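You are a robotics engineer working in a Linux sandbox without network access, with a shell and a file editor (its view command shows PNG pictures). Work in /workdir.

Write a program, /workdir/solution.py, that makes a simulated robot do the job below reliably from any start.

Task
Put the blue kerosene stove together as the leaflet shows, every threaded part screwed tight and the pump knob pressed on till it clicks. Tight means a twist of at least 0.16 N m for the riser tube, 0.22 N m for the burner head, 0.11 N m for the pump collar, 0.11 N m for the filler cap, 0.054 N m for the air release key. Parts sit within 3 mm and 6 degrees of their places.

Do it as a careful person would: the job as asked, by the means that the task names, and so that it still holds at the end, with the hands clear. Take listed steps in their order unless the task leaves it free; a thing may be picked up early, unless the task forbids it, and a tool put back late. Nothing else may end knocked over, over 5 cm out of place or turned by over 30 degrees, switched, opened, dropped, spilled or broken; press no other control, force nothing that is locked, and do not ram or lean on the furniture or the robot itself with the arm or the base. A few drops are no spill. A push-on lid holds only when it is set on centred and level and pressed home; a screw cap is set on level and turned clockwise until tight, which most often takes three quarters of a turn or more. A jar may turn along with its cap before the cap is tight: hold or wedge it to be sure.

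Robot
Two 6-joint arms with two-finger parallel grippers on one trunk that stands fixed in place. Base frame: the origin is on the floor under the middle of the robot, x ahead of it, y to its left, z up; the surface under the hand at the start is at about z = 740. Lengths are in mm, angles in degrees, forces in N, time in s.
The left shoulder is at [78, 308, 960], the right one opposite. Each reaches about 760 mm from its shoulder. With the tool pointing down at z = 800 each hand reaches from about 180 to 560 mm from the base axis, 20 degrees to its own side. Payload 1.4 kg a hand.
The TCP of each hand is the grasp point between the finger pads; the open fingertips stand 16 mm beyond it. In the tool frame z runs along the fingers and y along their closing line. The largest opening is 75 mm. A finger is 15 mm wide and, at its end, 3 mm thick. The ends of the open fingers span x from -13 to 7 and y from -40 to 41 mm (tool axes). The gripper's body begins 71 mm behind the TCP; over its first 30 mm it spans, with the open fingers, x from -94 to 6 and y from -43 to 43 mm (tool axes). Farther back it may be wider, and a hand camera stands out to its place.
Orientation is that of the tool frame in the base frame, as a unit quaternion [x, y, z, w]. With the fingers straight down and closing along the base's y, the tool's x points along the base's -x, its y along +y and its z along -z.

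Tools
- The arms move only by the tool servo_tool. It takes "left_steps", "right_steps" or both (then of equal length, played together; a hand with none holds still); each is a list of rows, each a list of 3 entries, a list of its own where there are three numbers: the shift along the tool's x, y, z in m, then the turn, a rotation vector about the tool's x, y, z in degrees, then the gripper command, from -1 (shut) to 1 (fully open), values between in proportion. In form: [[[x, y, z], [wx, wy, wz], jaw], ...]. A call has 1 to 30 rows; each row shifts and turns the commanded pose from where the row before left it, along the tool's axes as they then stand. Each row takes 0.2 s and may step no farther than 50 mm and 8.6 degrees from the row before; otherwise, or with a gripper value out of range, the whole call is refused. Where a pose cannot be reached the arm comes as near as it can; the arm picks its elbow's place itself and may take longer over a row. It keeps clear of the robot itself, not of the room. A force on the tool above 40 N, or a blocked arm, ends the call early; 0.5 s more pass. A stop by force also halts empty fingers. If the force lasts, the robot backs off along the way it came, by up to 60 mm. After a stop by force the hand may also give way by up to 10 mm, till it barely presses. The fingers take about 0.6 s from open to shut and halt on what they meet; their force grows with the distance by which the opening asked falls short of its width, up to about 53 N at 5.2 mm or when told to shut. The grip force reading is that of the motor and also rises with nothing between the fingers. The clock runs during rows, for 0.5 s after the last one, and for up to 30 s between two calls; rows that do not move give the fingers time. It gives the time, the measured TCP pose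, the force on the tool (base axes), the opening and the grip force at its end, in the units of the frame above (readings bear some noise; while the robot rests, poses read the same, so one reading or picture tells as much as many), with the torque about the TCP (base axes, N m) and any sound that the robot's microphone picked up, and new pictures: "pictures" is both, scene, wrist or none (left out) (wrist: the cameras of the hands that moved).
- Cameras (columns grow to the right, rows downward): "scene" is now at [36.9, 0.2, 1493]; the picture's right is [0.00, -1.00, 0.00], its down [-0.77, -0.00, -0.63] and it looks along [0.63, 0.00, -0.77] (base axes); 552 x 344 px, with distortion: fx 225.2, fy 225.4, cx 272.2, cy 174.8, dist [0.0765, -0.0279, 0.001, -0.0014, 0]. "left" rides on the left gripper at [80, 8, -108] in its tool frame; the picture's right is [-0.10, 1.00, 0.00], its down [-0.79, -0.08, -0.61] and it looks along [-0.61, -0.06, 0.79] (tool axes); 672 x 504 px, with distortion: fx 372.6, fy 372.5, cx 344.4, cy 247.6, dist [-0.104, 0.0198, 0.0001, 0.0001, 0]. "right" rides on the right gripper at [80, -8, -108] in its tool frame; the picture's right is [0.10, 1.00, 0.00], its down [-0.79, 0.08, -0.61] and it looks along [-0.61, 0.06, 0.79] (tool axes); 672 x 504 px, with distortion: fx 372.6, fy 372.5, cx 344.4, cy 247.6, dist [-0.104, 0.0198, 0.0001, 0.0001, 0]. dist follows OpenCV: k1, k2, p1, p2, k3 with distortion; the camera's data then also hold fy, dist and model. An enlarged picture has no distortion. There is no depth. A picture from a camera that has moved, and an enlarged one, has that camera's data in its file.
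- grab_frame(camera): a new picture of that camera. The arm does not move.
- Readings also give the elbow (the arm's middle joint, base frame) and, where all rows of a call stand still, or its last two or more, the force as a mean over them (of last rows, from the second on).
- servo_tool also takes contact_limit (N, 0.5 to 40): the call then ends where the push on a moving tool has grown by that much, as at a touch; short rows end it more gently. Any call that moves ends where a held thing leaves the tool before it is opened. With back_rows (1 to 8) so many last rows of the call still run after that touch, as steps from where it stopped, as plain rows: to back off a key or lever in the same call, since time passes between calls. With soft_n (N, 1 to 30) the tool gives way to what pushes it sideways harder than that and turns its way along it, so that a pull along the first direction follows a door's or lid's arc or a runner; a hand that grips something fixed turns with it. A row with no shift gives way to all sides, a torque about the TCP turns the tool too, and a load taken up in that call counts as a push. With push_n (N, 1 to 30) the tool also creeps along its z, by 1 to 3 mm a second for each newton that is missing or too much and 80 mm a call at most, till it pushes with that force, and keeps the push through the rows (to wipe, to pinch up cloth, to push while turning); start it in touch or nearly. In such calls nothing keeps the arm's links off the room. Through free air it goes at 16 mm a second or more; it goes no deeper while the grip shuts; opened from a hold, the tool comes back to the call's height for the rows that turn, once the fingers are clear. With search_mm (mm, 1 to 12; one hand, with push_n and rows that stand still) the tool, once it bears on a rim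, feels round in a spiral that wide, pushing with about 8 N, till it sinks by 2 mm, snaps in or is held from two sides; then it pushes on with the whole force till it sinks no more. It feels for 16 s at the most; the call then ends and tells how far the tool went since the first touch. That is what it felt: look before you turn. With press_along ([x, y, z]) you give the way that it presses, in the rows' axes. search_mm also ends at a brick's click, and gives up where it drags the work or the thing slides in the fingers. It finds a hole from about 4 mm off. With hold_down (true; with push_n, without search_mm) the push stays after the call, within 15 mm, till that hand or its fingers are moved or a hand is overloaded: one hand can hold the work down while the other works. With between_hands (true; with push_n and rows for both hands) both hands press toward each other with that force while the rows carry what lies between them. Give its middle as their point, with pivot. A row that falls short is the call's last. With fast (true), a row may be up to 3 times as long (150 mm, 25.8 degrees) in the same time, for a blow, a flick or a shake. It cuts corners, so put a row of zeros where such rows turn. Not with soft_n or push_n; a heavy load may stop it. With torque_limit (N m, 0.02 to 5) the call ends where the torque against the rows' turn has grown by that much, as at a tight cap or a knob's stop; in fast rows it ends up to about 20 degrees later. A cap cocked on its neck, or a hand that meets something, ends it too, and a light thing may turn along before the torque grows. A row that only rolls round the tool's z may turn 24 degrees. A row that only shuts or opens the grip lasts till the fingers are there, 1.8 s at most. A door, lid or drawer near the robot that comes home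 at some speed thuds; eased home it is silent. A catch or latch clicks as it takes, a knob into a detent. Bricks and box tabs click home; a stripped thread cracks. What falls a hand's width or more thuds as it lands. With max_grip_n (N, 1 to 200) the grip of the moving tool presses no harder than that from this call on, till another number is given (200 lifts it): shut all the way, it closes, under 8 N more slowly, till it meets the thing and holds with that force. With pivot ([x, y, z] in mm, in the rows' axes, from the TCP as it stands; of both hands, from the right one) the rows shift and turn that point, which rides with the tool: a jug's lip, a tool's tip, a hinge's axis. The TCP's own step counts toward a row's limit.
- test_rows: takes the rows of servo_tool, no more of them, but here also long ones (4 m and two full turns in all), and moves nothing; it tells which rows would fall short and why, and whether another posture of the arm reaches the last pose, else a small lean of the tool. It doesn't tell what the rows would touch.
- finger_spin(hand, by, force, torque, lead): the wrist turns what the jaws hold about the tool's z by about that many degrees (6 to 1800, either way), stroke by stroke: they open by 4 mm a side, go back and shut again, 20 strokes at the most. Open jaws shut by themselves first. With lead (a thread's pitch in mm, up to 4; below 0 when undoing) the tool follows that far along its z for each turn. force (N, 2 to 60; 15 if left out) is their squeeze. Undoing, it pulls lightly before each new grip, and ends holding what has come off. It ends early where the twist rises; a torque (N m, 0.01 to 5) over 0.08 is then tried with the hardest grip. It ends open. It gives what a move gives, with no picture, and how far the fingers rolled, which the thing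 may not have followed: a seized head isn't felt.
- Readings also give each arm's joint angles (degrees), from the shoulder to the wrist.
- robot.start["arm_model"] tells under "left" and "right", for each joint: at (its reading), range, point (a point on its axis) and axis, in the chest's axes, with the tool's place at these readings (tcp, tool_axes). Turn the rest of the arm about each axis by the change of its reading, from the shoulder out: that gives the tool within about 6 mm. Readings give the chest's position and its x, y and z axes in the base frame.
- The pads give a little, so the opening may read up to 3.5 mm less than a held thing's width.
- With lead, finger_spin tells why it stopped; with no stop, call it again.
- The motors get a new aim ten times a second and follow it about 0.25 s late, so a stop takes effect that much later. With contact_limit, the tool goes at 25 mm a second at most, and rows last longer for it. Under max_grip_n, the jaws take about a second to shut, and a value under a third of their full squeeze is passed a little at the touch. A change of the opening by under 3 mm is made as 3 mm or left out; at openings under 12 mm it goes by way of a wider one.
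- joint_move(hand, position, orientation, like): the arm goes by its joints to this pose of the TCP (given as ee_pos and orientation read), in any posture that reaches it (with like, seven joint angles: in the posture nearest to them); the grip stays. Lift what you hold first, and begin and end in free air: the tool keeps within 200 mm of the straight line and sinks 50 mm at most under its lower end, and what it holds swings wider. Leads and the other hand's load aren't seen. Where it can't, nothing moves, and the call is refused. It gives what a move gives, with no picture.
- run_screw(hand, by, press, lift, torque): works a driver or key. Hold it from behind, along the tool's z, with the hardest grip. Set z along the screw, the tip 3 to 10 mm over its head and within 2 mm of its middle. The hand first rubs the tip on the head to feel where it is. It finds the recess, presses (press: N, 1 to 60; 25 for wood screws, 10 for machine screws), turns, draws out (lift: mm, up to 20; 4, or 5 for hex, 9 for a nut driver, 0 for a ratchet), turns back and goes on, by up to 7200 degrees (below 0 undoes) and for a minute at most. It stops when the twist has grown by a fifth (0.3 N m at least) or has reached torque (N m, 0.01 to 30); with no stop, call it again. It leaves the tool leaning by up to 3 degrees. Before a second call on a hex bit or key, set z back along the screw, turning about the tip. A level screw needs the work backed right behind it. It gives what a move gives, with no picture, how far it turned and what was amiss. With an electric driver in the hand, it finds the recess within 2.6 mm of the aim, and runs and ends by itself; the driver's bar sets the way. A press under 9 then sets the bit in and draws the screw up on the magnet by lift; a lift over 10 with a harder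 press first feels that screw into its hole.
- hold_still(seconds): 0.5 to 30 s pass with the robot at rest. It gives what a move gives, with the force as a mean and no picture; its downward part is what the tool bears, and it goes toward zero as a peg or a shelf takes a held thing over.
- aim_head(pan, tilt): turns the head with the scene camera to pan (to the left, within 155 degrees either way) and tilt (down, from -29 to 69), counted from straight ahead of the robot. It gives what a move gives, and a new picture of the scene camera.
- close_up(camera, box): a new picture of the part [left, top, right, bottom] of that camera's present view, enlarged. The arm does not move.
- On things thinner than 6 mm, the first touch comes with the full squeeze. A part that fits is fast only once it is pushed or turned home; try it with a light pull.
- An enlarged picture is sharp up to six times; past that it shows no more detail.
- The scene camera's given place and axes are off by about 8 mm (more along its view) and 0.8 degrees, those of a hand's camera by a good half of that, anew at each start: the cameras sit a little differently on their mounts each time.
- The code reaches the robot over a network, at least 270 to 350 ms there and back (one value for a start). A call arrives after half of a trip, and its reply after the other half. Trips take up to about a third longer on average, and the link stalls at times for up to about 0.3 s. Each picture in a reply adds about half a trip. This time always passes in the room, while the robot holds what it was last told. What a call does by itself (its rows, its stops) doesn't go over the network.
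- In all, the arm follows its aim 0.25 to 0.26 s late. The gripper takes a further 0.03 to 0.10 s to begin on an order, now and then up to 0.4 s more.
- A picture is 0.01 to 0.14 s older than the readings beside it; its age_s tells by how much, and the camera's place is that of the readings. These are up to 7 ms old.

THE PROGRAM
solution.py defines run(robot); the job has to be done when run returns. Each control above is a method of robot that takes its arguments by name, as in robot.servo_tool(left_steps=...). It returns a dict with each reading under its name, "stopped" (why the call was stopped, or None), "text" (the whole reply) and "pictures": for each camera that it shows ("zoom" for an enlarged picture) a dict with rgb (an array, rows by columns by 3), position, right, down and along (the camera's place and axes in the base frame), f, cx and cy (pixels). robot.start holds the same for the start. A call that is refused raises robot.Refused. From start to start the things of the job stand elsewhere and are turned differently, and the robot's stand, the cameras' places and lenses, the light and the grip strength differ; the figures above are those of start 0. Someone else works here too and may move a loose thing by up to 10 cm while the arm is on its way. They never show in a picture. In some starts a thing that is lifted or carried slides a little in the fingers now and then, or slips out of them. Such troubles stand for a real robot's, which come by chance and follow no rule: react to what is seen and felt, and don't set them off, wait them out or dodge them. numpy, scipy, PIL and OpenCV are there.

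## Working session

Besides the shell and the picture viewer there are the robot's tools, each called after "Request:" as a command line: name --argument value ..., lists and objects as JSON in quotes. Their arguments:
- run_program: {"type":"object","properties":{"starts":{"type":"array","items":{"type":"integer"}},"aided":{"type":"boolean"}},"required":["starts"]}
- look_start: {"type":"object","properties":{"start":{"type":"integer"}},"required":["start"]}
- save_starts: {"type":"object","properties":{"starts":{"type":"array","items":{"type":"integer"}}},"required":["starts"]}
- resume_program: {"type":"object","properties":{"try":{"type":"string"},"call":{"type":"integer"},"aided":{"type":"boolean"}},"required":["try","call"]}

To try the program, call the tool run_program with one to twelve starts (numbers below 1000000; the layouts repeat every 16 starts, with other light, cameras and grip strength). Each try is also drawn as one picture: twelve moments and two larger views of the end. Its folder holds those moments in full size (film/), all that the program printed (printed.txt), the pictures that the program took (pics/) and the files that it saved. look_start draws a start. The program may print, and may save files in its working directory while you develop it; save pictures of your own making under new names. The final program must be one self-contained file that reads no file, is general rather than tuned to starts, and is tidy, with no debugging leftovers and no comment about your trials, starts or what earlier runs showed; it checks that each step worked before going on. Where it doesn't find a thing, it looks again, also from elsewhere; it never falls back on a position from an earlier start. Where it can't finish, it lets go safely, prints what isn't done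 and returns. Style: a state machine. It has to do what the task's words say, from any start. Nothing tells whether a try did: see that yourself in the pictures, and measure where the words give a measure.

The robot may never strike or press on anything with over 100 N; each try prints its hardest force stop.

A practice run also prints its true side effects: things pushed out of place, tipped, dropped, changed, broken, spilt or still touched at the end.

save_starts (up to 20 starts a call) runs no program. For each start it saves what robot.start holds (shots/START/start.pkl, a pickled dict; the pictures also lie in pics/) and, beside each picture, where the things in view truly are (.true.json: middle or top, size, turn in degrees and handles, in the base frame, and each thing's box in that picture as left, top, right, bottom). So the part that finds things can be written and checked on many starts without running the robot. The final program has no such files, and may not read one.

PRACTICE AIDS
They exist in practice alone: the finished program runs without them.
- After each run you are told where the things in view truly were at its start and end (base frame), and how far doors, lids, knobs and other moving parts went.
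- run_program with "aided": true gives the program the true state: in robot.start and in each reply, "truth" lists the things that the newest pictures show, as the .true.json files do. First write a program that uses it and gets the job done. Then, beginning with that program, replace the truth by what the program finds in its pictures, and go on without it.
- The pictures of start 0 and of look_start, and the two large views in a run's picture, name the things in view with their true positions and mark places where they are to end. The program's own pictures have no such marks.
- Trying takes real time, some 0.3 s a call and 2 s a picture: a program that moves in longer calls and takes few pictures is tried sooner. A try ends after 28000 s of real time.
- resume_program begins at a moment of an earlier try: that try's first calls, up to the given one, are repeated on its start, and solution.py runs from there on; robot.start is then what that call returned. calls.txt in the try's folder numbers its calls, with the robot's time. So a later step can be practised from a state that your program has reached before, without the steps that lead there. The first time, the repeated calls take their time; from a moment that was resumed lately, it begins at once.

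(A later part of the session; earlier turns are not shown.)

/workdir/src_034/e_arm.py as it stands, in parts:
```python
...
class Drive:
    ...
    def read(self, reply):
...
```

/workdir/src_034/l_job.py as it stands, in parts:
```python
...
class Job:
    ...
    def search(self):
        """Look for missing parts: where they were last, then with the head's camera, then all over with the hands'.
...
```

```bash
cd /workdir && sed -n 1,260p src/c_models.py
```

```text
from b_vision import *


# ---------------------------------------------------------------------------
# Models of the gripper, the stove and its parts
# ---------------------------------------------------------------------------

TABLE = 740.0


def finger_shapes(width):
    shapes = []
    for side in (1, -1):
        rings = [rectangle(x, sorted(side * (width / 2 + y) for y in across), z)
                 for z, x, across in ((15.5, (-7, 5.6), (0, 2.8)), (-2.7, (-21.6, 3.4), (0.1, 6.6)),
                                      (-45, (-58.8, 6.2), (2.5, 20.3)))]
        shapes += [Loft(rings[1], rings[0], GREY), Loft(rings[2], rings[1], GREY)]
    return shapes


def gripper_shapes(width):
    bases = [Loft(rectangle((-94, 7), sorted((side * (width / 2 + 2), side * (width / 2 + 28))), -62),
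                  rectangle((-59, 7), sorted((side * (width / 2 + 2), side * (width / 2 + 21))), -45), GREY)
             for side in (1, -1)]
    return finger_shapes(width) + bases + [block((-94, 8), (-width / 2 - 30, width / 2 + 30), (-110, -58), GREY)]


def hole(radius, at):
    return Lathe([(radius, 0), (radius, 0.02), (0, 0.02)], HOLE, at, rims=[1])


DRUM = vec(164.3, 0, 0)
NECK = vec(164.3, -30.2, 118.0)
BARREL = vec(164.3, 30.2, 122.0)
SOCKETS = [flat_pose(77.6 * toward(angle) + UP * 43.2, angle) for angle in (60, 180, 300)]


def tank_shapes():
    corner = math.degrees(math.acos((94 - 66.3) / DRUM[0]))
    outline = [94 * toward(a) for a in np.linspace(corner, 360 - corner, 50)]
    outline += [DRUM + 66.3 * toward(a) for a in np.linspace(-corner, corner, 34)]
    pipe = [3.95 * toward(a) for a in np.arange(22.5, 360, 45)]
    shapes = [prism(outline, 7, 9.4, BLUE, uprights=False),
              Lathe([(59.8, 9.4), (59.8, 103.4), (61.7, 103.4), (61.7, 104), (0, 104)], BLUE, DRUM, rims=[3]),
              Lathe([(13.6, 9.4), (13.6, 30.7), (2.8, 30.7), (2.8, 39), (0, 39)], BRASS, rims=[0, 1]),
              prism(pipe, 12.6, 105, BRASS, pose((0, 0, 20.6), turn([0, 90, 0]))),
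              Lathe([(10.25, -14), (10.25, 0), (0, 0)], BRASS, NECK),
              hole(7.5, NECK),
              Lathe([(11.05, -18), (11.05, 0), (0, 0)], BRASS, BARREL),
              hole(7.6, BARREL)]
    for socket in SOCKETS:
        shapes += [block((-8.37, 8.37), (-7.39, 7.39), (-33.8, 0), BLUE, socket),
                   block((-4.84, 4.84), (-3.84, 3.84), (0, 0.02), HOLE, socket)]
    return shapes


def hexagon(across, z):
    return [across / math.sqrt(3) * toward(angle) + UP * z for angle in range(30, 390, 60)]


def holds(point, width, yaws=range(0, 360, 15)):
    return [(flat_pose(point, yaw), width) for yaw in yaws]


class Kind:
    """A sort of part; period is the turn after which it looks the same, falls are the angles at which it can lie.

    Its holds (frame, width) are places where the fingers can close on it, along the frame's y.
    Its posts (x, y, z, radius) are upright cylinders that stand for it in checks of clearance.
    """

    def __init__(self, name, shapes, radius, height, holds=(), period=0, posts=None, middle=None, falls=()):
        self.name, self.shapes, self.radius, self.height = name, shapes, radius, height
        self.holds, self.period = holds, period
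        self.posts = np.array([(0, 0, 0, radius), (0, 0, height, radius)] if posts is None else posts, float)
        self.material = shapes[0].material
        self.middle = UP * height / 2 if middle is None else vec(*middle)
        self.reach = max(norm(shape.middle - self.middle) + shape.reach for shape in shapes)
        self.large = self.reach > 45
        self.corners = np.vstack([shape.corners for shape in shapes])
        self.upright, self.rest, self.angle = self, np.eye(4), 0
        self.ways = [self] + [Toppled(self, angle, *holds[-1]) for angle in falls]

    def grounded(self, rotation):
        """The pose in which the part, turned so, touches the ground, with its middle over the origin."""
        frame = pose(rotation=rotation) @ pose(-self.middle)
        return shifted(frame, -apply(frame, self.corners)[:, 2].min() * UP)


class Toppled(Kind):
    """A sort of part as it lies when it has fallen over toward the x of a hold; rest is the upright sort's pose in it."""

    def __init__(self, upright, angle, hold, width):
        rest = upright.grounded(turn([0, angle, 0]) @ hold[:3, :3].T)
        waist = apply(rest, hold[:3, 3])
        waist[2] = max(waist[2], 8.5) if waist[2] > 5 or angle == 180 else 6
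        ways = holds(waist, width) if angle == 180 else holds(waist, width, (0, 180))
        super().__init__(upright.name, [Moved(shape, rest) for shape in upright.shapes], upright.radius,
                         apply(rest, upright.corners)[:, 2].max(), ways, 360 * (angle != 180), posts_at(upright, rest))
        self.upright, self.rest, self.angle = upright, rest, abs(angle)


def posts_at(kind, frame):
    posts = np.c_[apply(frame, kind.posts[:, :3]), kind.posts[:, 3]]
    posts[:, 2] += posts[:, 3] * math.sin(math.radians(lean_of(frame)))
    return posts


def bored(radius, depth):
    """The start of a profile with a bore from below."""
    return [(0, depth), (radius, depth), (radius, 0)]


RISER = Kind('riser tube', [
    Lathe(bored(3, 9) + [(13.15, 0), (13.15, 5.8), (9, 10), (9, 18.8)], BRASS, rims=[2, 3, 4]),
    Loft(hexagon(25.4, 18.8), hexagon(25.4, 37), BRASS), Loft(hexagon(25.4, 37), hexagon(20.8, 39.1), BRASS, False),
    Lathe([(10, 39.1), (10, 45), (3.85, 45), (3.85, 56.2), (3, 57), (0, 57)], BRASS, rims=[1, 2, 4])],
    14.7, 57, holds(26 * UP, 25.4, range(30, 390, 60)), 60,
    [(0, 0, 0, 14), (0, 0, 22, 14), (0, 0, 45, 14), (0, 0, 57, 4)])
CUP = Kind('priming cup', [
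    Lathe([(4.4, 0), (20, 0), (25, 7.3), (25, 12.8), (23, 12.8), (20.7, 2.6), (4.4, 2.6), (4.4, 0)], BRASS,
          rims=range(7))], 25, 13, holds(10.5 * UP, 50), falls=[180])
HEAD = Kind('burner head', [
    Lathe(bored(4, 9) + [(12, 0), (12, 20), (24.1, 24.6), (25.1, 33.6), (25.1, 40.4), (21.4, 40.4), (21.4, 33.8),
                         (6, 33.8), (6, 44.9), (4.5, 45.9), (0, 45.9)], BRASS, rims=[2, 3, 5, 6, 7, 8, 10, 12])],
    25.1, 46, holds(35 * UP, 50.2), posts=[(0, 0, 0, 25), (0, 0, 40.3, 25), (0, 0, 46, 6)], falls=[64, 165])
INNER_CAP = Kind('inner burner cap', [
    Lathe([(10.8, 15.6), (9.3, 18), (0, 18)], STEEL, rims=[0]), Lathe([(10.8, 0), (10.8, 15.6)], MIRROR, rims=[0]),
    Lathe(bored(8, 15) + [(10.8, 0)], STEEL, rims=[2])], 10.7, 18, holds(15 * UP, 21.4), falls=[90, 180])
OUTER_CAP = Kind('outer burner cap', [
    Lathe([(0, 24), (18.5, 24), (18.5, 1.3), (20.5, 1.3), (20.7, 25.4), (20.1, 26.8), (0, 26.8)], BLACK, rims=[1, 2, 3, 5])],
    20.7, 28, holds(19 * UP, 41.4), falls=[90, 180])
LEG = Kind('leg', [
    block((-4.9, 4.9), (-3.8, 3.8), (0, 154.5), BLACK), block((-31.6, -4.9), (-3.8, 3.8), (135, 144), BLACK)],
    6, 154.5, holds(135 * UP, 7.6, (0, 180)) + holds((-13.35, 0, 139.5), 36.5, (90, 270)), 360,
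    [(0, 0, z, 6) for z in range(0, 150, 14)] + [(0, 0, 154.5, 6)] + [(x, 0, 144, 5.5) for x in (-10, -19, -28)],
    falls=[90, -90])
RING = Kind('pot ring', [Lathe([(43.1, 0), (70, 0), (70, 3.5), (43.1, 3.5), (43.1, 0)], BLACK)]
            + [block((45.4, 68), (-3.5, 3.5), (3.5, 19.6), BLACK, flat_pose((0, 0, 0), a)) for a in range(0, 360, 90)],
            70, 20, [hold for a in range(0, 360, 90) for hold in holds(56.7 * toward(a) + 16 * UP, 22.6, (a - 90, a + 90))],
            90, [(*56 * toward(a)[:2], 4 if a % 90 else 20, 14) for a in range(0, 360, 10)])
FILLER_CAP = Kind('filler cap', [
    Lathe(bored(10.5, 12) + [(16.5, 0), (16.5, 16.8), (3, 16.8), (3, 23.3), (2, 24), (0, 24)], BRASS, rims=[1, 2, 3, 4, 7])],
    16.5, 24, holds(11.5 * UP, 33), posts=[(0, 0, 0, 16.5), (0, 0, 17, 16.5), (0, 0, 24, 3)], falls=[101, 154])
KEY = Kind('air release key', [
    Lathe(bored(3.2, 7) + [(7.4, 0), (7.4, 9.5), (0, 9.5)], BRASS, rims=[2, 3, 4]),
    block((-11.6, 11.6), (-2.1, 2.1), (10.3, 22), BRASS)],
    12, 22, holds(23.8 * UP, 4.2, (0, 180)) + holds(16 * UP, 23.2, (90, 270)), 180, falls=[111])
PLUNGER = Kind('pump plunger', [
    Lathe([(0, 0.5), (7.65, 0.5), (7.65, 14.7), (0, 14.7)], DARK_WOOD),
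    Lathe([(2.5, 14.7), (2.5, 100), (0, 100)], MIRROR, rims=[1])], 7.65, 100, holds(86 * UP, 5.4),
    posts=[(0, 0, 0, 7.65), (0, 0, 14.7, 7.65)] + [(0, 0, z, 3) for z in range(20, 101, 10)], falls=[93])
COLLAR = Kind('pump collar', [
    Lathe(bored(11.3, 11) + [(16, 0), (16, 14.5), (15.6, 15), (0, 15)], BRASS, rims=[1, 2, 3, 4]),
    hole(3.65, (0, 0, 15)), hole(3.65, (0, 0, 10.9))], 16, 15, holds(11.5 * UP, 32), falls=[90, 180])
KNOB = Kind('pump knob', [
    Lathe([(0, 0), (5.1, 0), (12.9, 7.7), (12.9, 20), (11.3, 22), (0, 22)], RED, rims=[1, 2, 3, 4]),
    hole(2.8, (0, 0, -0.1))], 12.9, 22, holds(14 * UP, 25.8), falls=[45, 90, 180])
RISER.ways.append(Toppled(RISER, 90, pose(26 * UP), 28))
KEY.ways.append(Toppled(KEY, 63, pose((-5, 0, 19.5)), 4.2))
for way in LEG.ways[1:]:
    way.holds = way.holds + holds((0, 0, 8.5), 9.8, (0, 180))
RACK = Kind('rack', [
    block((-100, 100), (-29.7, 54.5), (0, 8.1), DARK_WOOD), block((-100, 100), (-15.8, 16), (8.1, 37.3), DARK_WOOD),
    hole(7.75, (75, 0, 37.3))], 110, 37.3, period=360,
    posts=[(x, 0, 37.3, 20) for x in range(-88, 89, 22)] + [(x, y, 8.1, 26) for x in range(-80, 81, 32) for y in (-8, 33)])
RACK_LEGS = [flat_pose((x, 0, 9), -90) for x in (25, -25, -75)]
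RACK_PLUNGER = pose((75, 0, 10))
TANK = Kind('tank', tank_shapes(), 165, 122, period=360, middle=(70, 0, 40), posts=[
    (0, 0, 9.4, 94), (82, 0, 9.4, 80), (*DRUM[:2], 9.4, 66.3), (*DRUM[:2], 104, 61.7), (*NECK, 10.3), (*BARREL, 11),
    (0, 0, 30.7, 13.6), (0, 0, 39, 4)] + [(*socket[:3, 3], 10) for socket in SOCKETS]
    + [(x, 0, 24.6, 6) for x in range(20, 105, 10)])
LOOSE_KINDS = (HEAD, CUP, RISER, FILLER_CAP, COLLAR, KEY, INNER_CAP, OUTER_CAP, KNOB, RING)
LONG_KINDS = (LEG, PLUNGER)


def loaded_rack(legs):
    shapes = RACK.shapes + [Moved(shape, frame) for frame in legs for shape in LEG.shapes]
    return Kind('rack', shapes, 110, 100 if legs else 37, period=360)


class Thing:
    """A part and where it is thought to be: on its own, or at local in what carries it.

    While it counts as fallen, the way in which it rests is in doubt. Misses are tool poses that failed to take it.
    """

    def __init__(self, kind, local, carrier=None, known=True):
        self.kind, self.local, self.carrier = kind, local, carrier
        self.known, self.fallen, self.misses = known, False, []

    @property
    def frame(self):
        return self.local if self.carrier is None else self.carrier.frame @ self.local

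    @property
    def place(self):
        return self.frame[:3, 3]

    @property
    def middle(self):
        return apply(self.frame, self.kind.middle)

    @property
    def posts(self):
        return posts_at(self.kind, self.frame)

    @property
    def ways(self):
        return self.kind.upright.ways if self.fallen else [self.kind]

    def set(self, frame, kind=None):
        self.kind, self.local, self.carrier, self.known = kind or self.kind, frame, None, True

    def lay(self, frame):
        """It is let go in this pose on the table, and falls into the nearest way of resting."""
        kind = min(self.kind.ways, key=lambda way: (abs(way.angle - lean_of(frame) + 2), -way.rest[2, :3] @ frame[2, :3]))
        axis = 2 if kind.angle else 0
        self.set(standing([*apply(frame, self.kind.middle)[:2], heading(frame[:3, axis]) - heading(kind.rest[:3, axis])]), kind)
        self.fallen = lean_of(frame) > 5

    def doubt(self):
        """It was not found by touch: a loose part is to be looked at again, one already in doubt to be searched for."""
        if self.fallen:
            self.lose()
        self.fallen = self.carrier is None

    def lose(self):
        self.local, self.kind, self.carrier = standing([*self.middle[:2], 0]), self.kind.upright, None
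        self.known, self.fallen = False, True


def standing(place, floor=TABLE):
    return flat_pose((place[0], place[1], floor), place[2])


@lru_cache(maxsize=None)
def hull_points(width):
    """Points on the outside of the gripper and its camera, about 10 mm apart where they may come near things."""
    points = []
    for z in np.r_[15.5, 8, np.arange(-2.7, -57, -9)]:
        back = np.interp(-z, [-15.5, 2.7, 45, 57], [-7, -21.6, -58.8, -75])
        outer = np.interp(-z, [-15.5, 2.7, 45, 57], [2.8, 6.6, 20.3, 26])
        for x in np.linspace(back, 5.6, int((5.6 - back) / 10) + 2):
            points += [(x, side * (width / 2 + y), z) for side in (1, -1) for y in (0, outer)]
    across = max(width / 2 + 29, 46)
    points += [(x, y, -60) for x in np.linspace(-94, 7, 8) for y in np.linspace(-across, across, 9)]
    points += [(x, y, z) for x in (-94, -44, 7) for y in (-44, 0, 44) for z in (-85, -110, -140, -175)]
    camera = ((40, -90), (40, -125), (66, -95), (91, -97), (108, -120), (84, -138))
    points += [(x, y, z) for x, z in camera for y in (-24, 0, 24)]
    return np.array(points)


def gap_between(points, posts):
    """The least distance from points (x, y, z, radius) to posts; below zero where they overlap."""
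    if not len(posts):
        return 1e3
    side = np.hypot(points[:, None, 0] - posts[:, 0], points[:, None, 1] - posts[:, 1]) - posts[:, 3] - points[:, 3:]
    over = points[:, None, 2] - posts[:, 2]
    return float((np.hypot(np.maximum(side, 0), np.maximum(over, 0)) + np.minimum(np.maximum(side, over), 0)).min())
```

```bash
cd /workdir && sed -n 1,226p src/i_plans.py
```

```text
from h_hand import *


# ---------------------------------------------------------------------------
# Choosing grasps, free spots and the tank's way
# ---------------------------------------------------------------------------

PITCHES = (0, 10, 20, 28, 35, 42, 47, 51)
TURNING_PITCHES = range(-36, 49, 12)
HOVER, EASY_REACH, FAR_REACH = 18.0, 455.0, 560.0
NO_POSTS = np.zeros((0, 4))


class Grasp:
    """A way to hold a thing: local is the tool's pose in the thing's frame, grip the upright part's in the tool's."""

    def __init__(self, hand, thing, hold, width, pitch, room=26):
        self.hand, self.thing, self.width, self.pitch = hand, thing, width, pitch
        self.local, self.rest = hold @ pose(rotation=tool_axes(0, pitch)) @ pose(-PINCH), thing.kind.rest
        self.grip = inverse(self.local) @ self.rest
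        self.carrier, self.origin = thing.carrier, thing.local
        self.jaw = min(width + room, OPEN)
        self.back = 38.0 if thing.kind is LEG else max(50.0, thing.kind.height - hold[2, 3] + 32)

    @property
    def tool(self):
        return self.thing.frame @ self.local

    def before(self, distance):
        return self.tool @ pose(-distance * UP)

    @property
    def lifted(self):
        return shifted(self.tool, (37 if self.carrier.kind is RACK else 42) * UP) if self.carrier else self.before(self.back)


def grasps(hand, thing, pitches=PITCHES, without=None, slack=1):
    """The ways in which the hand can take the thing from where it rests, the most natural first.

    A leg shows best, and swings least, when it is held across its arm.
    """
    posts, found = hand.bench.posts([thing, without]), []
    posts = posts[posts[:, 2] > thing.place[2] + 0.5]
    for (hold, width), pitch in product(thing.kind.holds, pitches):
        for room in (26, 12):
            grasp = Grasp(hand, thing, hold, width, pitch, room)
            stops = (grasp.tool, grasp.before(grasp.back / 2), grasp.before(grasp.back), grasp.lifted)
            if not all(hand.reaches(tool, slack) for tool in stops):
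                break
            gap = min(hand.gap(tool, hand.outline(grasp.jaw), posts) for tool in stops)
            if gap > 3:
                cost = abs(pitch) + 0.15 * abs(hand.joints_for(grasp.tool)[5]) + 3 * (max(14 - gap, 0) + 26 - room)
                cost += 20 * sum(norm(twist_between(miss, grasp.tool)) < 35 for miss in thing.misses)
                found.append((cost + 60 * (thing.kind is LEG and width < 10), grasp))
                break
    return [grasp for _, grasp in sorted(found, key=lambda pair: pair[0])]


def nearest_first(hands, point):
    return sorted(hands, key=lambda hand: norm(point - hand.base))


class Seat:
    """A part's place in the tank's frame.

    The part meets its mate entry above there and is free of everything at clear; from drop it falls home by itself.
    It goes in best when tipped by tip, set down short by run_up with the force landing, and shoved with about push.
    A peg goes into its mate, others go over theirs.
    A threaded part takes about turns degrees, with a squeeze at which the fingers slip once it is tight.
    """

    def __init__(self, kind, local, entry, tip, run_up, peg=False, turns=0, squeeze=0.0, clear=0.0, drop=4.5,
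                 landing=2.5, push=2.5):
        self.kind, self.local, self.entry, self.tip, self.run_up, self.peg = kind, local, entry, tip, run_up, peg
        self.turns, self.squeeze, self.threaded = turns, squeeze, turns > 0
        self.clear, self.drop, self.landing, self.push = max(clear, entry), drop, landing, push
        self.yaws = (0,) if kind is LEG else range(0, 360, 90 if kind is RING else 15)
        self.pitches = (0,) if self.threaded else PITCHES if kind in (LEG, RING, PLUNGER) else PITCHES[:2]


def placings(hand, frame, yaws, grip, width, heights, without, slack=1):
    """Poses of a held part at frame, turned by one of yaws, that the hand can bring it to from heights above."""
    posts, outline, found = hand.bench.posts(without), hand.outline(width + 10), []
    for yaw in yaws:
        goal = frame @ flat_pose((0, 0, 0), yaw)
        tools = [shifted(goal, height * UP) @ inverse(grip) for height in heights]
        if all(hand.reaches(tool, slack) for tool in tools):
            gap = hand.gap(tools[0], outline, posts)
            if gap > -1:
                found.append((goal, hand.joints_for(tools[0])[5], gap))
    return found


def stroke_range(options, room):
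    """Of the placings of a threaded part that leave this much room, the longest run of neighbouring rolls."""
    runs = []
    for option in sorted((option for option in options if option[2] > room), key=lambda option: option[1]):
        if not runs or option[1] - runs[-1][-1][1] > 24:
            runs.append([])
        runs[-1].append(option)
    return max(runs, key=len, default=[])


def seatings(hand, part, seat, grip, width, slack=1):
    """Poses in which the hand can bring a part to its seat with slack degrees left in its joints, the best first."""
    frame = hand.bench.tank.frame @ seat.local
    options = placings(hand, frame, seat.yaws, grip, width, (0 if seat.threaded else 4, seat.entry - 3), [part], slack)
    across = np.cross(UP, toward(heading(hand.base - frame[:3, 3])))

    def hovers(goal):
        tools = [nudged(goal, np.r_[0, 0, seat.clear + HOVER, tip * across]) @ inverse(grip) for tip in (0, seat.tip)]
        return any(hand.reaches(tool, slack) for tool in tools)
    if seat.threaded:
        run = [goal for goal, _, _ in stroke_range(options, 3 + min(slack, 1))]
        return run if len(run) > max(part.kind.period, 75) / 15 and hovers(run[len(run) // 2]) else []
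    options.sort(key=lambda option: 0.1 * abs(option[1]) - min(option[2], 12))
    return [goal for goal, _, gap in options if hovers(goal) and (gap > 4 + min(slack, 2) or seat.kind is not LEG)]


def is_firm(grasp):
    """The key can be carried by the ends of its wing, but not turned so."""
    return grasp.thing.kind is not KEY or grasp.width < 10


def is_handy(hand, part, without=None):
    """Whether the part stands upright where the hand can take it firmly from straight above."""
    return not part.kind.angle and any(map(is_firm, grasps(hand, part, (0,), without)))


def grasp_for_seat(hands, part, seat, slacks=(4, 1)):
    """A grasp in which a hand can take an upright part straight to its seat, or None."""
    for hand, slack in product(nearest_first(hands, part.place), slacks) if part.kind is seat.kind else ():
        useless = set()
        for grasp in filter(is_firm, grasps(hand, part, seat.pitches, slack=min(slack, 1))):
            sort = (grasp.pitch, round(yaw_of(grasp.local)) if part.kind is LEG else 0)
            if sort not in useless and seatings(hand, part, seat, grasp.grip, grasp.width, slack):
                return grasp
            useless.add(sort)


def free_spots(taker, part, keep_off=NO_POSTS, reach=EASY_REACH):
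    """Places on the table where the taker could pick the part up, the best first."""
    posts, found = np.vstack([taker.bench.posts([part]), keep_off]), []
    size = part.kind.reach if part.kind.angle else part.kind.radius
    right, left = taker.bench.sides
    for x, y in product(range(245, 600, 15), range(-600, 600, 15)):
        spot = vec(x, y, TABLE)
        distance = norm((spot - taker.base)[:2])
        on_table = x - size > 225 and right + 50 < y - size and y + size < left - 50
        if on_table and 250 < distance < reach and gap_between(np.r_[spot, 0][None], TRUNK) > 150:
            gap = gap_between(np.r_[spot, size][None], posts)
            if gap > 30:
                found.append((0.1 * norm(spot - part.place) - min(gap, 75) + 0.5 * max(distance - EASY_REACH, 0), spot))
    return [spot for _, spot in sorted(found, key=lambda pair: pair[0])]


def landings(grasp, spot, attitude):
    """The poses in which the part can be set down at a spot, in this attitude but at any yaw; the best first.

    A part that lies is best laid across the arm's way, where the hand can lean toward either of its ends.
    """
    hand, outward = grasp.hand, unit((spot - grasp.hand.base) * (1, 1, 0))
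    options = placings(hand, pose(spot), range(0, 360, 20), grasp.grip @ inverse(attitude), grasp.width + 10, (0, 40),
                       [grasp.thing])
    axis = attitude[:3, 2] / max(norm(attitude[:2, 2]), 0.25)
    options.sort(key=lambda option: abs(option[1]) + 300 * (outward @ option[0][:3, :3] @ axis) ** 2)
    return [goal @ attitude for goal, _, gap in options if gap > 6]


def turnings(hand, part, without=None):
    """The grasps of a toppled part, each with an attitude from which it falls into a more upright way of resting."""
    kind, options = part.kind, []
    halfway = [way.angle for way in kind.upright.ways if 0 < way.angle < kind.angle]
    steady = 17 if halfway and kind.angle > 120 else max(17, kind.angle - 73)
    for grasp in grasps(hand, part, TURNING_PITCHES, without) if kind.angle and kind.upright not in LONG_KINDS else ():
        for pitch in range(-48, 61, 6):
            attitude = kind.upright.grounded(tool_axes(0, pitch) @ grasp.grip[:3, :3])
            tool = shifted(attitude, TABLE * UP) @ inverse(grasp.grip)
            lean = lean_of(attitude)
            costs = [lean] * (lean < steady) + [angle + abs(lean - angle) for angle in halfway if abs(lean - angle) < 10]
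            if costs and hand.gap(tool, hand.outline(OPEN), NO_POSTS) > 7:
                options.append((min(costs) + 0.1 * (abs(grasp.pitch) + abs(pitch)), grasp, attitude))
    return options


def turning_plan(hands, part, keep_off):
    """A grasp and a pose on the table that bring a toppled part nearer to standing upright, or None."""
    options = sorted((option for hand in hands for option in turnings(hand, part)), key=lambda option: option[0])
    spots = {hand: free_spots(hand, part, keep_off)[:40:5] for hand in hands if options}
    for _, grasp, attitude in options[:12]:
        for spot in spots[grasp.hand]:
            for goal in landings(grasp, spot, attitude)[:1]:
                return grasp, goal


def relays(hands, part, spots):
    """Grasps, each with a pose on the table, that bring the part as it rests to one of the spots."""
    for hand, pitch in product(nearest_first(hands, part.place), PITCHES):
        within = [spot for spot in spots if 240 + 3 * pitch < norm((spot - hand.base)[:2]) < 465 + 4.2 * pitch]
        for spot, grasp in product(within[:24:3], grasps(hand, part, (pitch,))[:2] if within else ()):
            for goal in landings(grasp, spot, grasp.rest)[:2 if part.kind.angle else 1]:
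                yield grasp, goal


def relay_plan(hands, part, taker, keep_off):
    """A relay after which the taker can pick the part up from above or turn it over; failing that, a step on the way."""
    tried = []
    for grasp, goal in islice(relays(hands, part, free_spots(taker, part, keep_off)), 16 if part.kind.angle else None):
        landed = Thing(part.kind, goal @ inverse(part.kind.rest))
        if turnings(taker, landed, part) if part.kind.angle else is_handy(taker, landed, part):
            return grasp, goal
        tried.append((grasp, goal))
    if tried and part.kind.angle:
        return tried[0]
    for grasp, goal in relays(hands, part, [] if grasps(taker, part) else free_spots(taker, part, keep_off, FAR_REACH)):
        if grasps(taker, Thing(part.kind, goal @ inverse(part.kind.rest)), without=part):
            return grasp, goal


def swing(grasp, pitch):
    """The grips that a long part, taken where it lay, goes through as the hand swings round it to this pitch."""
    angle = pitch - heading(-grasp.grip[[2, 0], 2])
    turned = nudged(grasp.grip, vec(0, 0, 0, 0, angle, 0), PINCH)
    slide = PINCH - apply(turned, grasp.thing.kind.upright.holds[-1][0][:3, 3])
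    return [nudged(grasp.grip, part * np.r_[slide, 0, angle, 0], PINCH) for part in np.linspace(0, 1, int(abs(angle) / 5) + 2)]
```

```bash
cd /workdir && grep -h "VERDICT" runs/02[0-9]_start*/dev.txt runs/034_start*/dev.txt | sed 's/.*VERDICT //' | sort | uniq -c; cat > kv.py <<'E'
import re,glob,sys
name=sys.argv[1]
for f in sorted(glob.glob('runs/02[1-9]_start*/dev.txt')+glob.glob('runs/03[4-9]_start*/dev.txt')):
    L=open(f).read().split('\n'); cur=None; rec={}
    for l in L:
        if '=====' in l: cur=l.split('===== ')[1].rsplit(' ',1)[0]
        if cur!=name: continue
        m=re.search(r' (measured|landed|settled|upright|wobbled) \[(.*?)\] \S+ \S+ \(T \[(.*?)\] (\S+)',l)
        if m:
            if m[1]=='landed': rec={}
            rec[m[1]]=([float(x) for x in m[2].split()],[float(x) for x in m[3].split()],float(m[4]))
        m=re.search(r'shove (\S+) (\S+)',l)
        if m: rec['gone']=float(m[2])
        if 'VERDICT' in l:
            s=f[5:17]+' '+l.split()[-3][0]+l.split()[-1][0]
            for k in ('landed','settled','upright','wobbled'):
                if k in rec: s+=f' {k[0]} r{(rec[k][0][0]**2+rec[k][0][1]**2)**.5:4.1f} z{rec[k][0][2]:5.1f} ({rec[k][2]:.0f})'
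            print(s,'gone',rec.get('gone'))
E
python3 kv.py 'air release key'
```

```text
     11 air release key False truly False
      3 air release key True truly False
     61 air release key True truly True
      1 burner head False (T [-.17 .35] 83.0 129.0 58.0 0) [.00 .00 78.0]
      1 burner head False (T [-.81 -.38] 83.0 129.0 59.0 0) [.00 .00 78.0]
      1 burner head False (T [-1.2 .47] 83.0 129.0 58.0 0) [.00 .00 78.0]
      1 burner head False (T [.04 -.05] 83.0 129.0 59.0 0) [.00 .00 78.0]
      1 burner head False (T [11.9 9.0] 91.0 141.0 62.0 4) [.00 .00 78.0]
      1 burner head False (T [15.9 9.6] 98.0 146.0 62.0 2) [.00 .00 78.0]
      1 burner head False (T [17.8 7.4] 92.0 140.0 62.0 2) [.00 .00 78.0]
     16 burner head False truly False
      1 burner head True (T [-.71 .20] 83.0 129.0 58.0 0) [.00 .00 78.0]
      1 burner head True (T [-.71 .20] 83.0 129.0 59.0 0) [.00 .00 78.0]
      1 burner head True (T [-.71 .20] 83.0 129.0 61.0 0) [.00 .00 78.0]
      1 burner head True (T [-.72 -.80] 83.0 129.0 61.0 0) [.00 .00 78.0]
      5 burner head True (T [-.73 .41] 83.0 129.0 60.0 0) [.00 .00 78.0]
      1 burner head True (T [-.76 -.62] 83.0 129.0 108.0 0) [.00 .00 78.0]
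      1 burner head True (T [-.81 -.82] 83.0 129.0 102.0 0) [.00 .00 78.0]
      1 burner head True (T [-.81 .38] 83.0 129.0 104.0 0) [.00 .00 78.0]
      1 burner head True (T [-.96 .04] 83.0 129.0 65.0 0) [.00 .00 78.0]
      1 burner head True (T [.12 .24] 83.0 129.0 100.0 0) [.00 .00 78.0]
      1 burner head True (T [.12 .24] 83.0 129.0 99.0 0) [.00 .00 78.0]
      1 burner head True (T [.18 .44] 83.0 129.0 105.0 0) [.00 .00 78.0]
      1 burner head True (T [.24 -.56] 83.0 129.0 106.0 0) [.00 .00 78.0]
      1 burner head True (T [.29 .19] 83.0 129.0 58.0 0) [.00 .00 78.0]
      2 burner head True (T [.29 .19] 83.0 129.0 59.0 0) [.00 .00 78.0]
      1 burner head True (T [.29 .19] 83.0 129.0 60.0 0) [.00 .00 78.0]
      2 burner head True truly False
     71 burner head True truly True
      8 filler cap False (T [102.1 143.2] .00 24.0 -23.0 0) [164.3 -30.2 106.0]
      2 filler cap False (T [163.8 -31.6] 109.0 133.0 -134.0 0) [164.3 -30.2 106.0]
      3 filler cap False (T [163.8 -31.6] 109.0 133.0 -135.0 0) [164.3 -30.2 106.0]
      2 filler cap False (T [163.8 -31.6] 109.0 133.0 -136.0 0) [164.3 -30.2 106.0]
      1 filler cap False (T [163.8 -31.6] 109.0 133.0 -137.0 0) [164.3 -30.2 106.0]
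      1 filler cap False (T [163.8 -31.6] 109.0 133.0 -140.0 0) [164.3 -30.2 106.0]
      1 filler cap False (T [164.0 -30.6] 109.0 133.0 -135.0 0) [164.3 -30.2 106.0]
      1 filler cap False (T [164.0 -30.6] 109.0 133.0 -136.0 0) [164.3 -30.2 106.0]
      3 filler cap False (T [164.0 -30.6] 109.0 133.0 -139.0 0) [164.3 -30.2 106.0]
      1 filler cap False (T [164.0 -30.6] 109.0 133.0 -140.0 0) [164.3 -30.2 106.0]
      3 filler cap False (T [164.8 -31.8] 109.0 133.0 -136.0 0) [164.3 -30.2 106.0]
      2 filler cap False (T [164.8 -31.8] 109.0 133.0 -137.0 0) [164.3 -30.2 106.0]
      3 filler cap False (T [164.8 -31.8] 109.0 133.0 -140.0 0) [164.3 -30.2 106.0]
      2 filler cap False (T [165.0 -30.8] 109.0 133.0 -136.0 0) [164.3 -30.2 106.0]
      1 filler cap False (T [165.0 -30.8] 109.0 133.0 -140.0 0) [164.3 -30.2 106.0]
      1 filler cap False (T [169.3 -34.8] 117.0 141.0 -140.0 0) [164.3 -30.2 106.0]
     12 filler cap False truly False
      1 filler cap True (T [166.1 -25.9] 117.0 141.0 -140.0 0) [164.3 -30.2 106.0]
      1 filler cap True truly False
     70 filler cap True truly True
      1 inner burner cap True (T [-.71 .20] 112.0 130.0 62.0 1) [.00 .00 111.5]
      1 inner burner cap True (T [-.71 .20] 112.0 130.0 63.0 0) [.00 .00 111.5]
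      1 inner burner cap True (T [-.71 .20] 112.0 130.0 63.0 1) [.00 .00 111.5]
      1 inner burner cap True (T [-.73 .41] 112.0 130.0 -15.0 0) [.00 .00 111.5]
      1 inner burner cap True (T [-.73 .41] 112.0 130.0 -15.0 1) [.00 .00 111.5]
      1 inner burner cap True (T [-.76 -.59] 112.0 131.0 -15.0 1) [.00 .00 111.5]
      1 inner burner cap True (T [-.76 -.62] 112.0 130.0 41.0 1) [.00 .00 111.5]
      1 inner burner cap True (T [-.76 -.62] 112.0 131.0 40.0 1) [.00 .00 111.5]
      1 inner burner cap True (T [-.96 .04] 112.0 130.0 -3.0 1) [.00 .00 111.5]
      1 inner burner cap True (T [-1.0 -.96] 112.0 131.0 .00 1) [.00 .00 111.5]
      1 inner burner cap True (T [.04 -.05] 112.0 130.0 -3.0 1) [.00 .00 111.5]
      1 inner burner cap True (T [.18 .44] 112.0 130.0 39.0 1) [.00 .00 111.5]
     70 inner burner cap True truly True
      1 leg False (T [28.2 56.2] 42.0 196.0 61.0 1) [38.8 67.2 9.4]
    310 leg False truly False
      1 leg True (T [-64.0 -3.1] 42.0 196.0 179.0 1) [-77.6 .00 9.4]
      1 leg True (T [-65.0 -2.0] 32.0 187.0 -180.0 1) [-77.6 .00 9.4]
      1 leg True (T [31.3 56.0] 30.0 184.0 60.0 1) [38.8 67.2 9.4]
      1 leg True (T [32.2 57.0] 35.0 190.0 61.0 1) [38.8 67.2 9.4]
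      1 leg True (T [33.3 -56.2] 35.0 189.0 -61.0 1) [38.8 -67.2 9.4]
      1 leg True (T [33.3 -57.0] 32.0 186.0 -60.0 1) [38.8 -67.2 9.4]
    218 leg True truly False
      1 outer burner cap False (T [-1.6 3.4] 119.0 149.0 164.0 2) [.00 .00 111.5]
      1 outer burner cap False (T [4.0 4.6] 119.0 148.0 -3.0 1) [.00 .00 111.5]
     35 outer burner cap False truly False
      3 outer burner cap False truly True
      1 outer burner cap True (T [.24 -.56] 112.0 141.0 -4.0 2) [.00 .00 111.5]
      1 outer burner cap True (T [.24 -.63] 113.0 143.0 164.0 2) [.00 .00 111.5]
      1 outer burner cap True (T [.27 .37] 113.0 143.0 164.0 2) [.00 .00 111.5]
      1 outer burner cap True (T [.28 -.81] 114.0 143.0 72.0 1) [.00 .00 111.5]
      1 outer burner cap True (T [1.3 .17] 114.0 143.0 72.0 0) [.00 .00 111.5]
      1 outer burner cap True truly False
     67 outer burner cap True truly True
      1 pot ring False truly False
      1 pot ring True (T [1.1 -2.5] 151.0 175.0 -89.0 1) [.00 .00 153.4]
     10 pot ring True truly False
      5 pot ring True truly True
      1 priming cup False (T [-1.6 -3.9] 87.0 100.0 6.0 0) [.00 .00 75.2]
      1 priming cup False (T [1.2 -2.7] 87.0 101.0 25.0 1) [.00 .00 75.2]
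      1 priming cup False (T [2.0 2.4] 86.0 101.0 6.0 2) [.00 .00 75.2]
      1 priming cup False (T [6.0 -6.8] 87.0 102.0 -52.0 2) [.00 .00 75.2]
      1 priming cup False (T [8.0 -6.9] 86.0 103.0 -52.0 3) [.00 .00 75.2]
      7 priming cup False truly False
      1 priming cup True (T [-.73 .41] 74.0 89.0 -50.0 2) [.00 .00 75.2]
      1 priming cup True (T [-.73 .41] 74.0 89.0 -51.0 2) [.00 .00 75.2]
      1 priming cup True (T [-.73 .41] 74.0 91.0 -52.0 4) [.00 .00 75.2]
      2 priming cup True (T [-.81 -.82] 75.0 89.0 7.0 1) [.00 .00 75.2]
      1 priming cup True (T [-.88 .17] 74.0 89.0 7.0 2) [.00 .00 75.2]
      1 priming cup True (T [.27 .37] 74.0 89.0 25.0 2) [.00 .00 75.2]
      1 priming cup True (T [.27 .37] 74.0 90.0 25.0 2) [.00 .00 75.2]
      1 priming cup True (T [.27 .37] 75.0 88.0 24.0 0) [.00 .00 75.2]
      1 priming cup True (T [.27 .37] 75.0 89.0 -51.0 1) [.00 .00 75.2]
      1 priming cup True (T [.27 .37] 75.0 89.0 25.0 1) [.00 .00 75.2]
      1 priming cup True (T [.29 .19] 75.0 88.0 109.0 1) [.00 .00 75.2]
      1 priming cup True (T [.29 .19] 75.0 88.0 111.0 0) [.00 .00 75.2]
      1 priming cup True (T [.29 .19] 75.0 88.0 111.0 1) [.00 .00 75.2]
      1 priming cup True (T [.29 .19] 75.0 89.0 111.0 1) [.00 .00 75.2]
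      1 priming cup True (T [.31 1.2] 75.0 88.0 110.0 1) [.00 .00 75.2]
      6 priming cup True truly False
     72 priming cup True truly True
      1 pump collar False (T [163.7 25.7] 122.0 138.0 29.0 1) [164.3 30.2 111.0]
      1 pump collar False (T [164.1 27.7] 122.0 137.0 29.0 1) [164.3 30.2 111.0]
      1 pump collar False (T [164.1 27.7] 122.0 137.0 31.0 1) [164.3 30.2 111.0]
      1 pump collar False (T [164.4 28.7] 122.0 137.0 29.0 0) [164.3 30.2 111.0]
     11 pump collar False (T [165.3 28.4] 114.0 129.0 29.0 0) [164.3 30.2 111.0]
      4 pump collar False (T [165.3 28.4] 114.0 129.0 30.0 0) [164.3 30.2 111.0]
      2 pump collar False (T [165.3 28.4] 114.0 129.0 31.0 0) [164.3 30.2 111.0]
      1 pump collar False (T [165.3 28.4] 114.0 129.0 33.0 0) [164.3 30.2 111.0]
      1 pump collar False (T [165.5 29.4] 114.0 129.0 29.0 0) [164.3 30.2 111.0]
      1 pump collar False (T [165.5 29.4] 122.0 137.0 32.0 1) [164.3 30.2 111.0]
      1 pump collar False (T [166.1 27.3] 122.0 138.0 29.0 1) [164.3 30.2 111.0]
      1 pump collar False (T [167.9 25.9] 122.0 138.0 29.0 1) [164.3 30.2 111.0]
      1 pump collar False (T [168.9 30.8] 147.0 165.0 32.0 4) [164.3 30.2 111.0]
      1 pump collar False (T [169.0 26.6] 122.0 137.0 29.0 1) [164.3 30.2 111.0]
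      1 pump collar False (T [171.2 27.2] 148.0 165.0 37.0 3) [164.3 30.2 111.0]
     29 pump collar False truly False
      1 pump collar True (T [165.4 33.5] 122.0 137.0 31.0 0) [164.3 30.2 111.0]
      1 pump collar True (T [166.2 32.4] 122.0 137.0 29.0 1) [164.3 30.2 111.0]
      1 pump collar True (T [166.3 28.2] 134.0 150.0 10.0 1) [164.3 30.2 111.0]
      1 pump collar True (T [166.5 29.2] 122.0 137.0 29.0 1) [164.3 30.2 111.0]
      1 pump collar True (T [167.7 30.0] 122.0 139.0 33.0 4) [164.3 30.2 111.0]
      1 pump collar True (T [168.7 34.9] 122.0 139.0 33.0 3) [164.3 30.2 111.0]
     69 pump collar True truly False
     63 pump collar True truly True
      6 pump knob False truly False
     15 pump knob True truly False
     58 pump knob True truly True
      1 pump plunger False (T [164.0 31.8] 122.0 222.0 -105.0 2) [164.3 30.2 60.0]
      1 pump plunger False (T [170.6 29.4] 122.0 222.0 -105.0 0) [164.3 30.2 60.0]
     44 pump plunger False truly False
      3 pump plunger False truly True
      1 pump plunger True (T [159.8 26.2] 109.0 211.0 -1.0 8) [164.3 30.2 60.0]
      1 pump plunger True (T [165.3 28.4] 108.0 208.0 -106.0 2) [164.3 30.2 60.0]
      1 pump plunger True (T [165.3 29.0] 107.0 207.0 -45.0 1) [164.3 30.2 60.0]
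      1 pump plunger True (T [165.5 29.4] 107.0 207.0 -105.0 2) [164.3 30.2 60.0]
      1 pump plunger True (T [166.1 27.3] 108.0 209.0 -105.0 2) [164.3 30.2 60.0]
      1 pump plunger True (T [166.3 28.2] 99.0 199.0 -105.0 2) [164.3 30.2 60.0]
      8 pump plunger True truly False
     60 pump plunger True truly True
     32 riser tube False truly False
      1 riser tube True (T [-.73 .41] 35.0 92.0 -16.0 0) [.00 .00 29.6]
      6 riser tube True (T [-.73 .41] 35.0 92.0 45.0 0) [.00 .00 29.6]
      1 riser tube True (T [-.76 -.59] 35.0 92.0 -14.0 0) [.00 .00 29.6]
      2 riser tube True (T [-.76 -.59] 35.0 92.0 -16.0 0) [.00 .00 29.6]
      6 riser tube True (T [-.76 -.59] 35.0 92.0 45.0 0) [.00 .00 29.6]
      1 riser tube True (T [-.76 -.59] 35.0 92.0 46.0 0) [.00 .00 29.6]
      2 riser tube True (T [-.88 .17] 35.0 92.0 -15.0 0) [.00 .00 29.6]
      2 riser tube True (T [-.88 .17] 35.0 92.0 -16.0 0) [.00 .00 29.6]
      2 riser tube True (T [.04 .05] 35.0 92.0 -14.0 0) [.00 .00 29.6]
      1 riser tube True (T [.04 .05] 35.0 92.0 -15.0 0) [.00 .00 29.6]
      1 riser tube True (T [.05 1.2] 35.0 92.0 -16.0 0) [.00 .00 29.6]
      2 riser tube True (T [.12 .24] 35.0 92.0 -15.0 0) [.00 .00 29.6]
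      3 riser tube True (T [.12 .24] 35.0 92.0 -16.0 0) [.00 .00 29.6]
      2 riser tube True (T [.24 -.63] 35.0 92.0 -14.0 0) [.00 .00 29.6]
      9 riser tube True (T [.24 -.63] 35.0 92.0 -15.0 0) [.00 .00 29.6]
      2 riser tube True (T [.24 -.63] 35.0 92.0 -16.0 0) [.00 .00 29.6]
      1 riser tube True (T [.24 .56] 35.0 92.0 -16.0 0) [.00 .00 29.6]
      6 riser tube True (T [.27 .37] 35.0 92.0 -15.0 0) [.00 .00 29.6]
      1 riser tube True (T [.27 .37] 35.0 92.0 -16.0 0) [.00 .00 29.6]
      1 riser tube True (T [.28 -.81] 35.0 92.0 -14.0 0) [.00 .00 29.6]
      1 riser tube True truly False
     73 riser tube True truly True
024_start496 TF l r 2.7 z  6.8 (130) s r 5.1 z  6.2 (129) u r 5.6 z  4.8 (130) gone 7.7
024_start497 TT l r 3.9 z  4.6 (129) s r 1.7 z  1.3 (127) u r 0.3 z  0.8 (127) gone 6.5
024_start499 TT l r 4.1 z  4.6 (129) s r 0.5 z  2.5 (127) u r 1.0 z  1.1 (127) gone 5.7
024_start500 TT l r 3.0 z  6.7 (131) s r 2.4 z  2.1 (127) u r 1.2 z  1.4 (127) gone 5.9
024_start503 TT l r 3.5 z  5.8 (129) s r 1.3 z  4.0 (127) u r 0.6 z  1.8 (127) gone 5.8
024_start504 TT l r 3.3 z  4.2 (129) s r 1.1 z  2.0 (127) u r 0.9 z  0.3 (127) gone 6.2
024_start505 TT l r 3.5 z  5.6 (129) s r 0.3 z  3.8 (127) u r 0.3 z  2.3 (127) gone 5.5
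024_start506 TT l r 4.0 z  4.5 (129) s r 0.5 z  1.6 (127) u r 0.8 z  0.9 (127) gone 5.2
024_start507 TT l r 3.5 z  5.0 (129) s r 1.8 z  1.9 (127) u r 1.1 z  1.4 (127) gone 6.2
025_start508 TT l r 3.9 z  4.4 (129) s r 1.9 z  2.3 (127) u r 1.7 z  1.0 (127) gone 7.1
025_start509 TT l r 3.6 z  5.4 (130) s r 2.1 z  2.0 (127) u r 2.4 z -0.6 (127) gone 6.6
025_start510 TT l r 3.7 z  3.8 (128) s r 0.8 z  2.3 (127) u r 0.3 z  0.5 (127) gone 5.4
025_start511 TT l r 3.9 z  3.3 (129) s r 1.8 z  1.4 (127) u r 1.1 z -0.1 (127) gone 6.7
025_start512 TT l r 3.3 z  7.4 (131) s r 1.0 z  3.7 (127) u r 1.3 z  2.8 (127) gone 5.1
025_start513 TT l r 3.7 z  4.0 (129) s r 1.5 z  2.2 (127) u r 1.2 z  0.3 (127) gone 6.2
025_start514 TT l r 2.8 z  6.5 (130) s r 2.7 z  2.0 (127) u r 1.4 z  1.6 (127) gone 6.0
025_start515 TT l r 4.8 z  4.9 (129) s r 0.9 z  2.7 (127) u r 1.2 z  1.1 (127) gone 7.4
025_start516 TT l r 4.2 z  5.3 (129) s r 2.2 z  2.7 (127) u r 1.4 z  1.9 (127) gone 6.8
025_start517 TT l r 3.2 z  5.3 (129) s r 1.8 z  3.5 (127) u r 1.1 z  2.0 (127) gone 6.2
025_start518 TT l r 2.8 z  7.0 (128) s r 0.3 z  4.3 (127) u r 1.8 z  4.2 (127) gone 3.5
025_start519 TT l r 4.4 z  4.6 (129) s r 0.1 z  2.3 (127) u r 0.4 z  0.8 (127) gone 6.1
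027_start520 FF l r 5.3 z  3.7 (129) s r 2.9 z  3.6 (129) u r 2.2 z  3.2 (130) w r 2.6 z  3.3 (130) gone 3.2
027_start520 TT l r 4.9 z  3.8 (129) s r 2.0 z  1.8 (127) u r 1.9 z  0.3 (127) gone 7.4
027_start527 TT l r 4.7 z  3.8 (129) s r 1.6 z  0.7 (127) u r 0.2 z  0.2 (127) gone 7.1
027_start529 TT l r 3.5 z  5.7 (130) s r 1.8 z  1.5 (127) u r 1.2 z  1.3 (127) gone 6.3
027_start531 TT l r 4.1 z  3.8 (129) s r 0.6 z  1.9 (127) u r 1.6 z  0.8 (127) gone 5.4
027_start532 TT l r 3.1 z  5.6 (129) s r 1.4 z  3.5 (127) u r 0.9 z  2.3 (127) gone 5.0
027_start533 TT l r 1.5 z  5.1 (129) s r 3.5 z  2.2 (127) u r 1.5 z  1.5 (127) gone 4.2
027_start534 TT l r 3.8 z  4.9 (129) s r 1.4 z  1.4 (127) u r 0.3 z  1.2 (127) gone 6.1
027_start535 TT l r 4.5 z  3.7 (129) s r 1.2 z  1.8 (127) u r 0.7 z -0.4 (127) gone 7.3
028_start532 TT l r 3.9 z  4.8 (129) s r 1.5 z  1.5 (127) u r 1.0 z  1.5 (127) gone 5.6
028_start533 FF l r 4.1 z  4.9 (129) s r 2.5 z  4.1 (129) u r 2.5 z  3.6 (130) w r 2.6 z  3.6 (130) gone 2.0
028_start533 FF l r 4.0 z  4.6 (129) s r 2.0 z  4.4 (129) u r 2.7 z  3.9 (130) w r 2.9 z  3.9 (130) gone 2.8
028_start533 TT l r 3.4 z  4.5 (128) s r 1.6 z  3.0 (127) u r 0.9 z  0.7 (127) gone 6.1
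028_start536 TT l r 3.9 z  4.9 (129) s r 0.3 z  3.1 (127) u r 1.0 z  1.7 (127) gone 3.1
028_start537 TT l r 3.2 z  6.0 (129) s r 0.3 z  3.7 (127) u r 1.1 z  2.3 (127) gone 4.4
028_start538 TT l r 4.1 z  5.2 (130) s r 1.6 z  1.2 (127) u r 0.9 z  0.2 (127) gone 6.0
028_start540 TT l r 3.4 z  4.7 (129) s r 1.2 z  2.7 (127) u r 1.9 z  1.3 (127) gone 3.6
029_start527 TT l r 3.5 z  3.8 (129) s r 2.2 z  0.8 (127) u r 1.0 z  0.3 (127) gone 6.3
029_start533 TT l r 3.3 z  6.1 (129) s r 2.5 z  3.8 (127) u r 1.4 z  2.6 (127) gone 6.0
029_start539 TT l r 3.3 z  5.2 (129) s r 1.8 z  2.5 (127) u r 0.7 z  2.3 (127) gone 4.8
029_start541 FF l r 3.8 z  4.0 (129) s r 2.3 z  3.7 (128) u r 2.5 z  3.2 (130) w r 2.9 z  3.2 (130) gone 2.2
029_start541 FF l r 4.8 z  4.6 (129) s r 3.1 z  3.8 (129) u r 4.0 z  3.4 (130) w r 4.2 z  3.5 (130) gone 3.0
029_start541 FF l r 5.0 z  4.0 (129) s r 3.8 z  3.8 (129) u r 4.0 z  3.2 (130) w r 4.0 z  3.4 (130) gone 2.2
029_start541 TT l r 3.5 z  5.5 (130) s r 1.6 z  2.6 (127) u r 1.2 z  0.6 (127) gone 6.1
029_start542 TF l r 3.4 z  8.6 (130) s r 0.6 z  7.6 (129) u r 2.0 z  5.8 (130) gone 3.3
029_start543 TT l r 4.8 z  4.6 (130) s r 0.7 z  2.0 (127) u r 0.5 z  0.6 (127) gone 6.5
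029_start544 FF l r 3.9 z  5.0 (129) s r 3.0 z  4.9 (129) u r 2.2 z  4.7 (130) w r 1.5 z  4.8 (130) gone 2.2
029_start544 FF l r 4.0 z  4.8 (129) s r 3.1 z  4.9 (129) u r 2.9 z  4.8 (130) w r 3.8 z  4.8 (130) gone 1.9
029_start544 FF l r 4.2 z  5.0 (129) s r 2.5 z  4.7 (129) u r 2.5 z  4.5 (130) w r 2.4 z  4.5 (130) gone 2.1
029_start544 TT l r 4.2 z  5.1 (129) s r 2.2 z  1.6 (127) u r 1.8 z  1.4 (127) gone 7.1
029_start545 TT l r 4.0 z  3.9 (129) s r 1.1 z  1.9 (127) u r 0.9 z  0.2 (127) gone 6.5
029_start546 TT l r 4.1 z  4.5 (129) s r 1.6 z  2.2 (127) u r 1.2 z  0.9 (127) gone 6.7
029_start547 TT l r 4.0 z  6.2 (130) s r 0.8 z  1.8 (127) u r 0.2 z  1.6 (127) gone 5.4
029_start548 TT l r 2.8 z  6.0 (129) s r 0.7 z  4.1 (127) u r 0.6 z  2.5 (127) gone 4.5
029_start549 TT l r 3.2 z  4.7 (129) s r 1.6 z  3.0 (127) u r 1.6 z  1.2 (127) gone 5.8
034_start542 TT l r 3.6 z  5.8 (129) s r 1.0 z  3.3 (127) u r 1.8 z  1.4 (127) gone 5.7
034_start551 TT l r 3.7 z  6.8 (130) s r 0.6 z  3.6 (127) u r 0.4 z  1.0 (127) gone 4.8
034_start553 TT l r 4.0 z  5.2 (129) s r 0.6 z  3.2 (127) u r 0.8 z  1.6 (127) gone 5.1
034_start554 TT l r 4.1 z  4.6 (129) s r 1.8 z  0.9 (127) u r 1.6 z  0.3 (127) gone 5.6
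034_start555 TT l r 3.8 z  4.7 (129) s r 1.1 z  3.1 (127) u r 1.3 z  1.6 (127) gone 6.3
034_start556 FF l r 4.0 z  5.2 (129) s r 2.6 z  4.8 (129) u r 2.5 z  4.6 (130) w r 2.6 z  4.6 (130) gone 2.4
034_start556 FF l r 3.7 z  5.2 (129) s r 2.4 z  5.0 (129) u r 2.0 z  4.7 (130) w r 2.1 z  4.7 (130) gone 2.3
034_start556 TT l r 3.3 z  5.2 (129) s r 1.5 z  2.9 (127) u r 1.3 z  1.7 (127) gone 5.8
034_start557 TT l r 3.6 z  4.8 (129) s r 2.4 z  1.7 (127) u r 0.9 z  1.4 (127) gone 6.4
034_start559 TT l r 4.9 z  4.0 (129) s r 2.0 z  0.6 (127) u r 0.9 z  0.7 (127) gone 7.5
034_start560 TT l r 3.0 z  5.5 (129) s r 1.1 z  3.2 (127) u r 1.0 z  2.1 (127) gone 5.0
034_start561 TF l r 4.8 z  3.9 (129) s r 4.0 z  3.4 (129) u r 4.1 z  2.7 (130) gone 1.5
```

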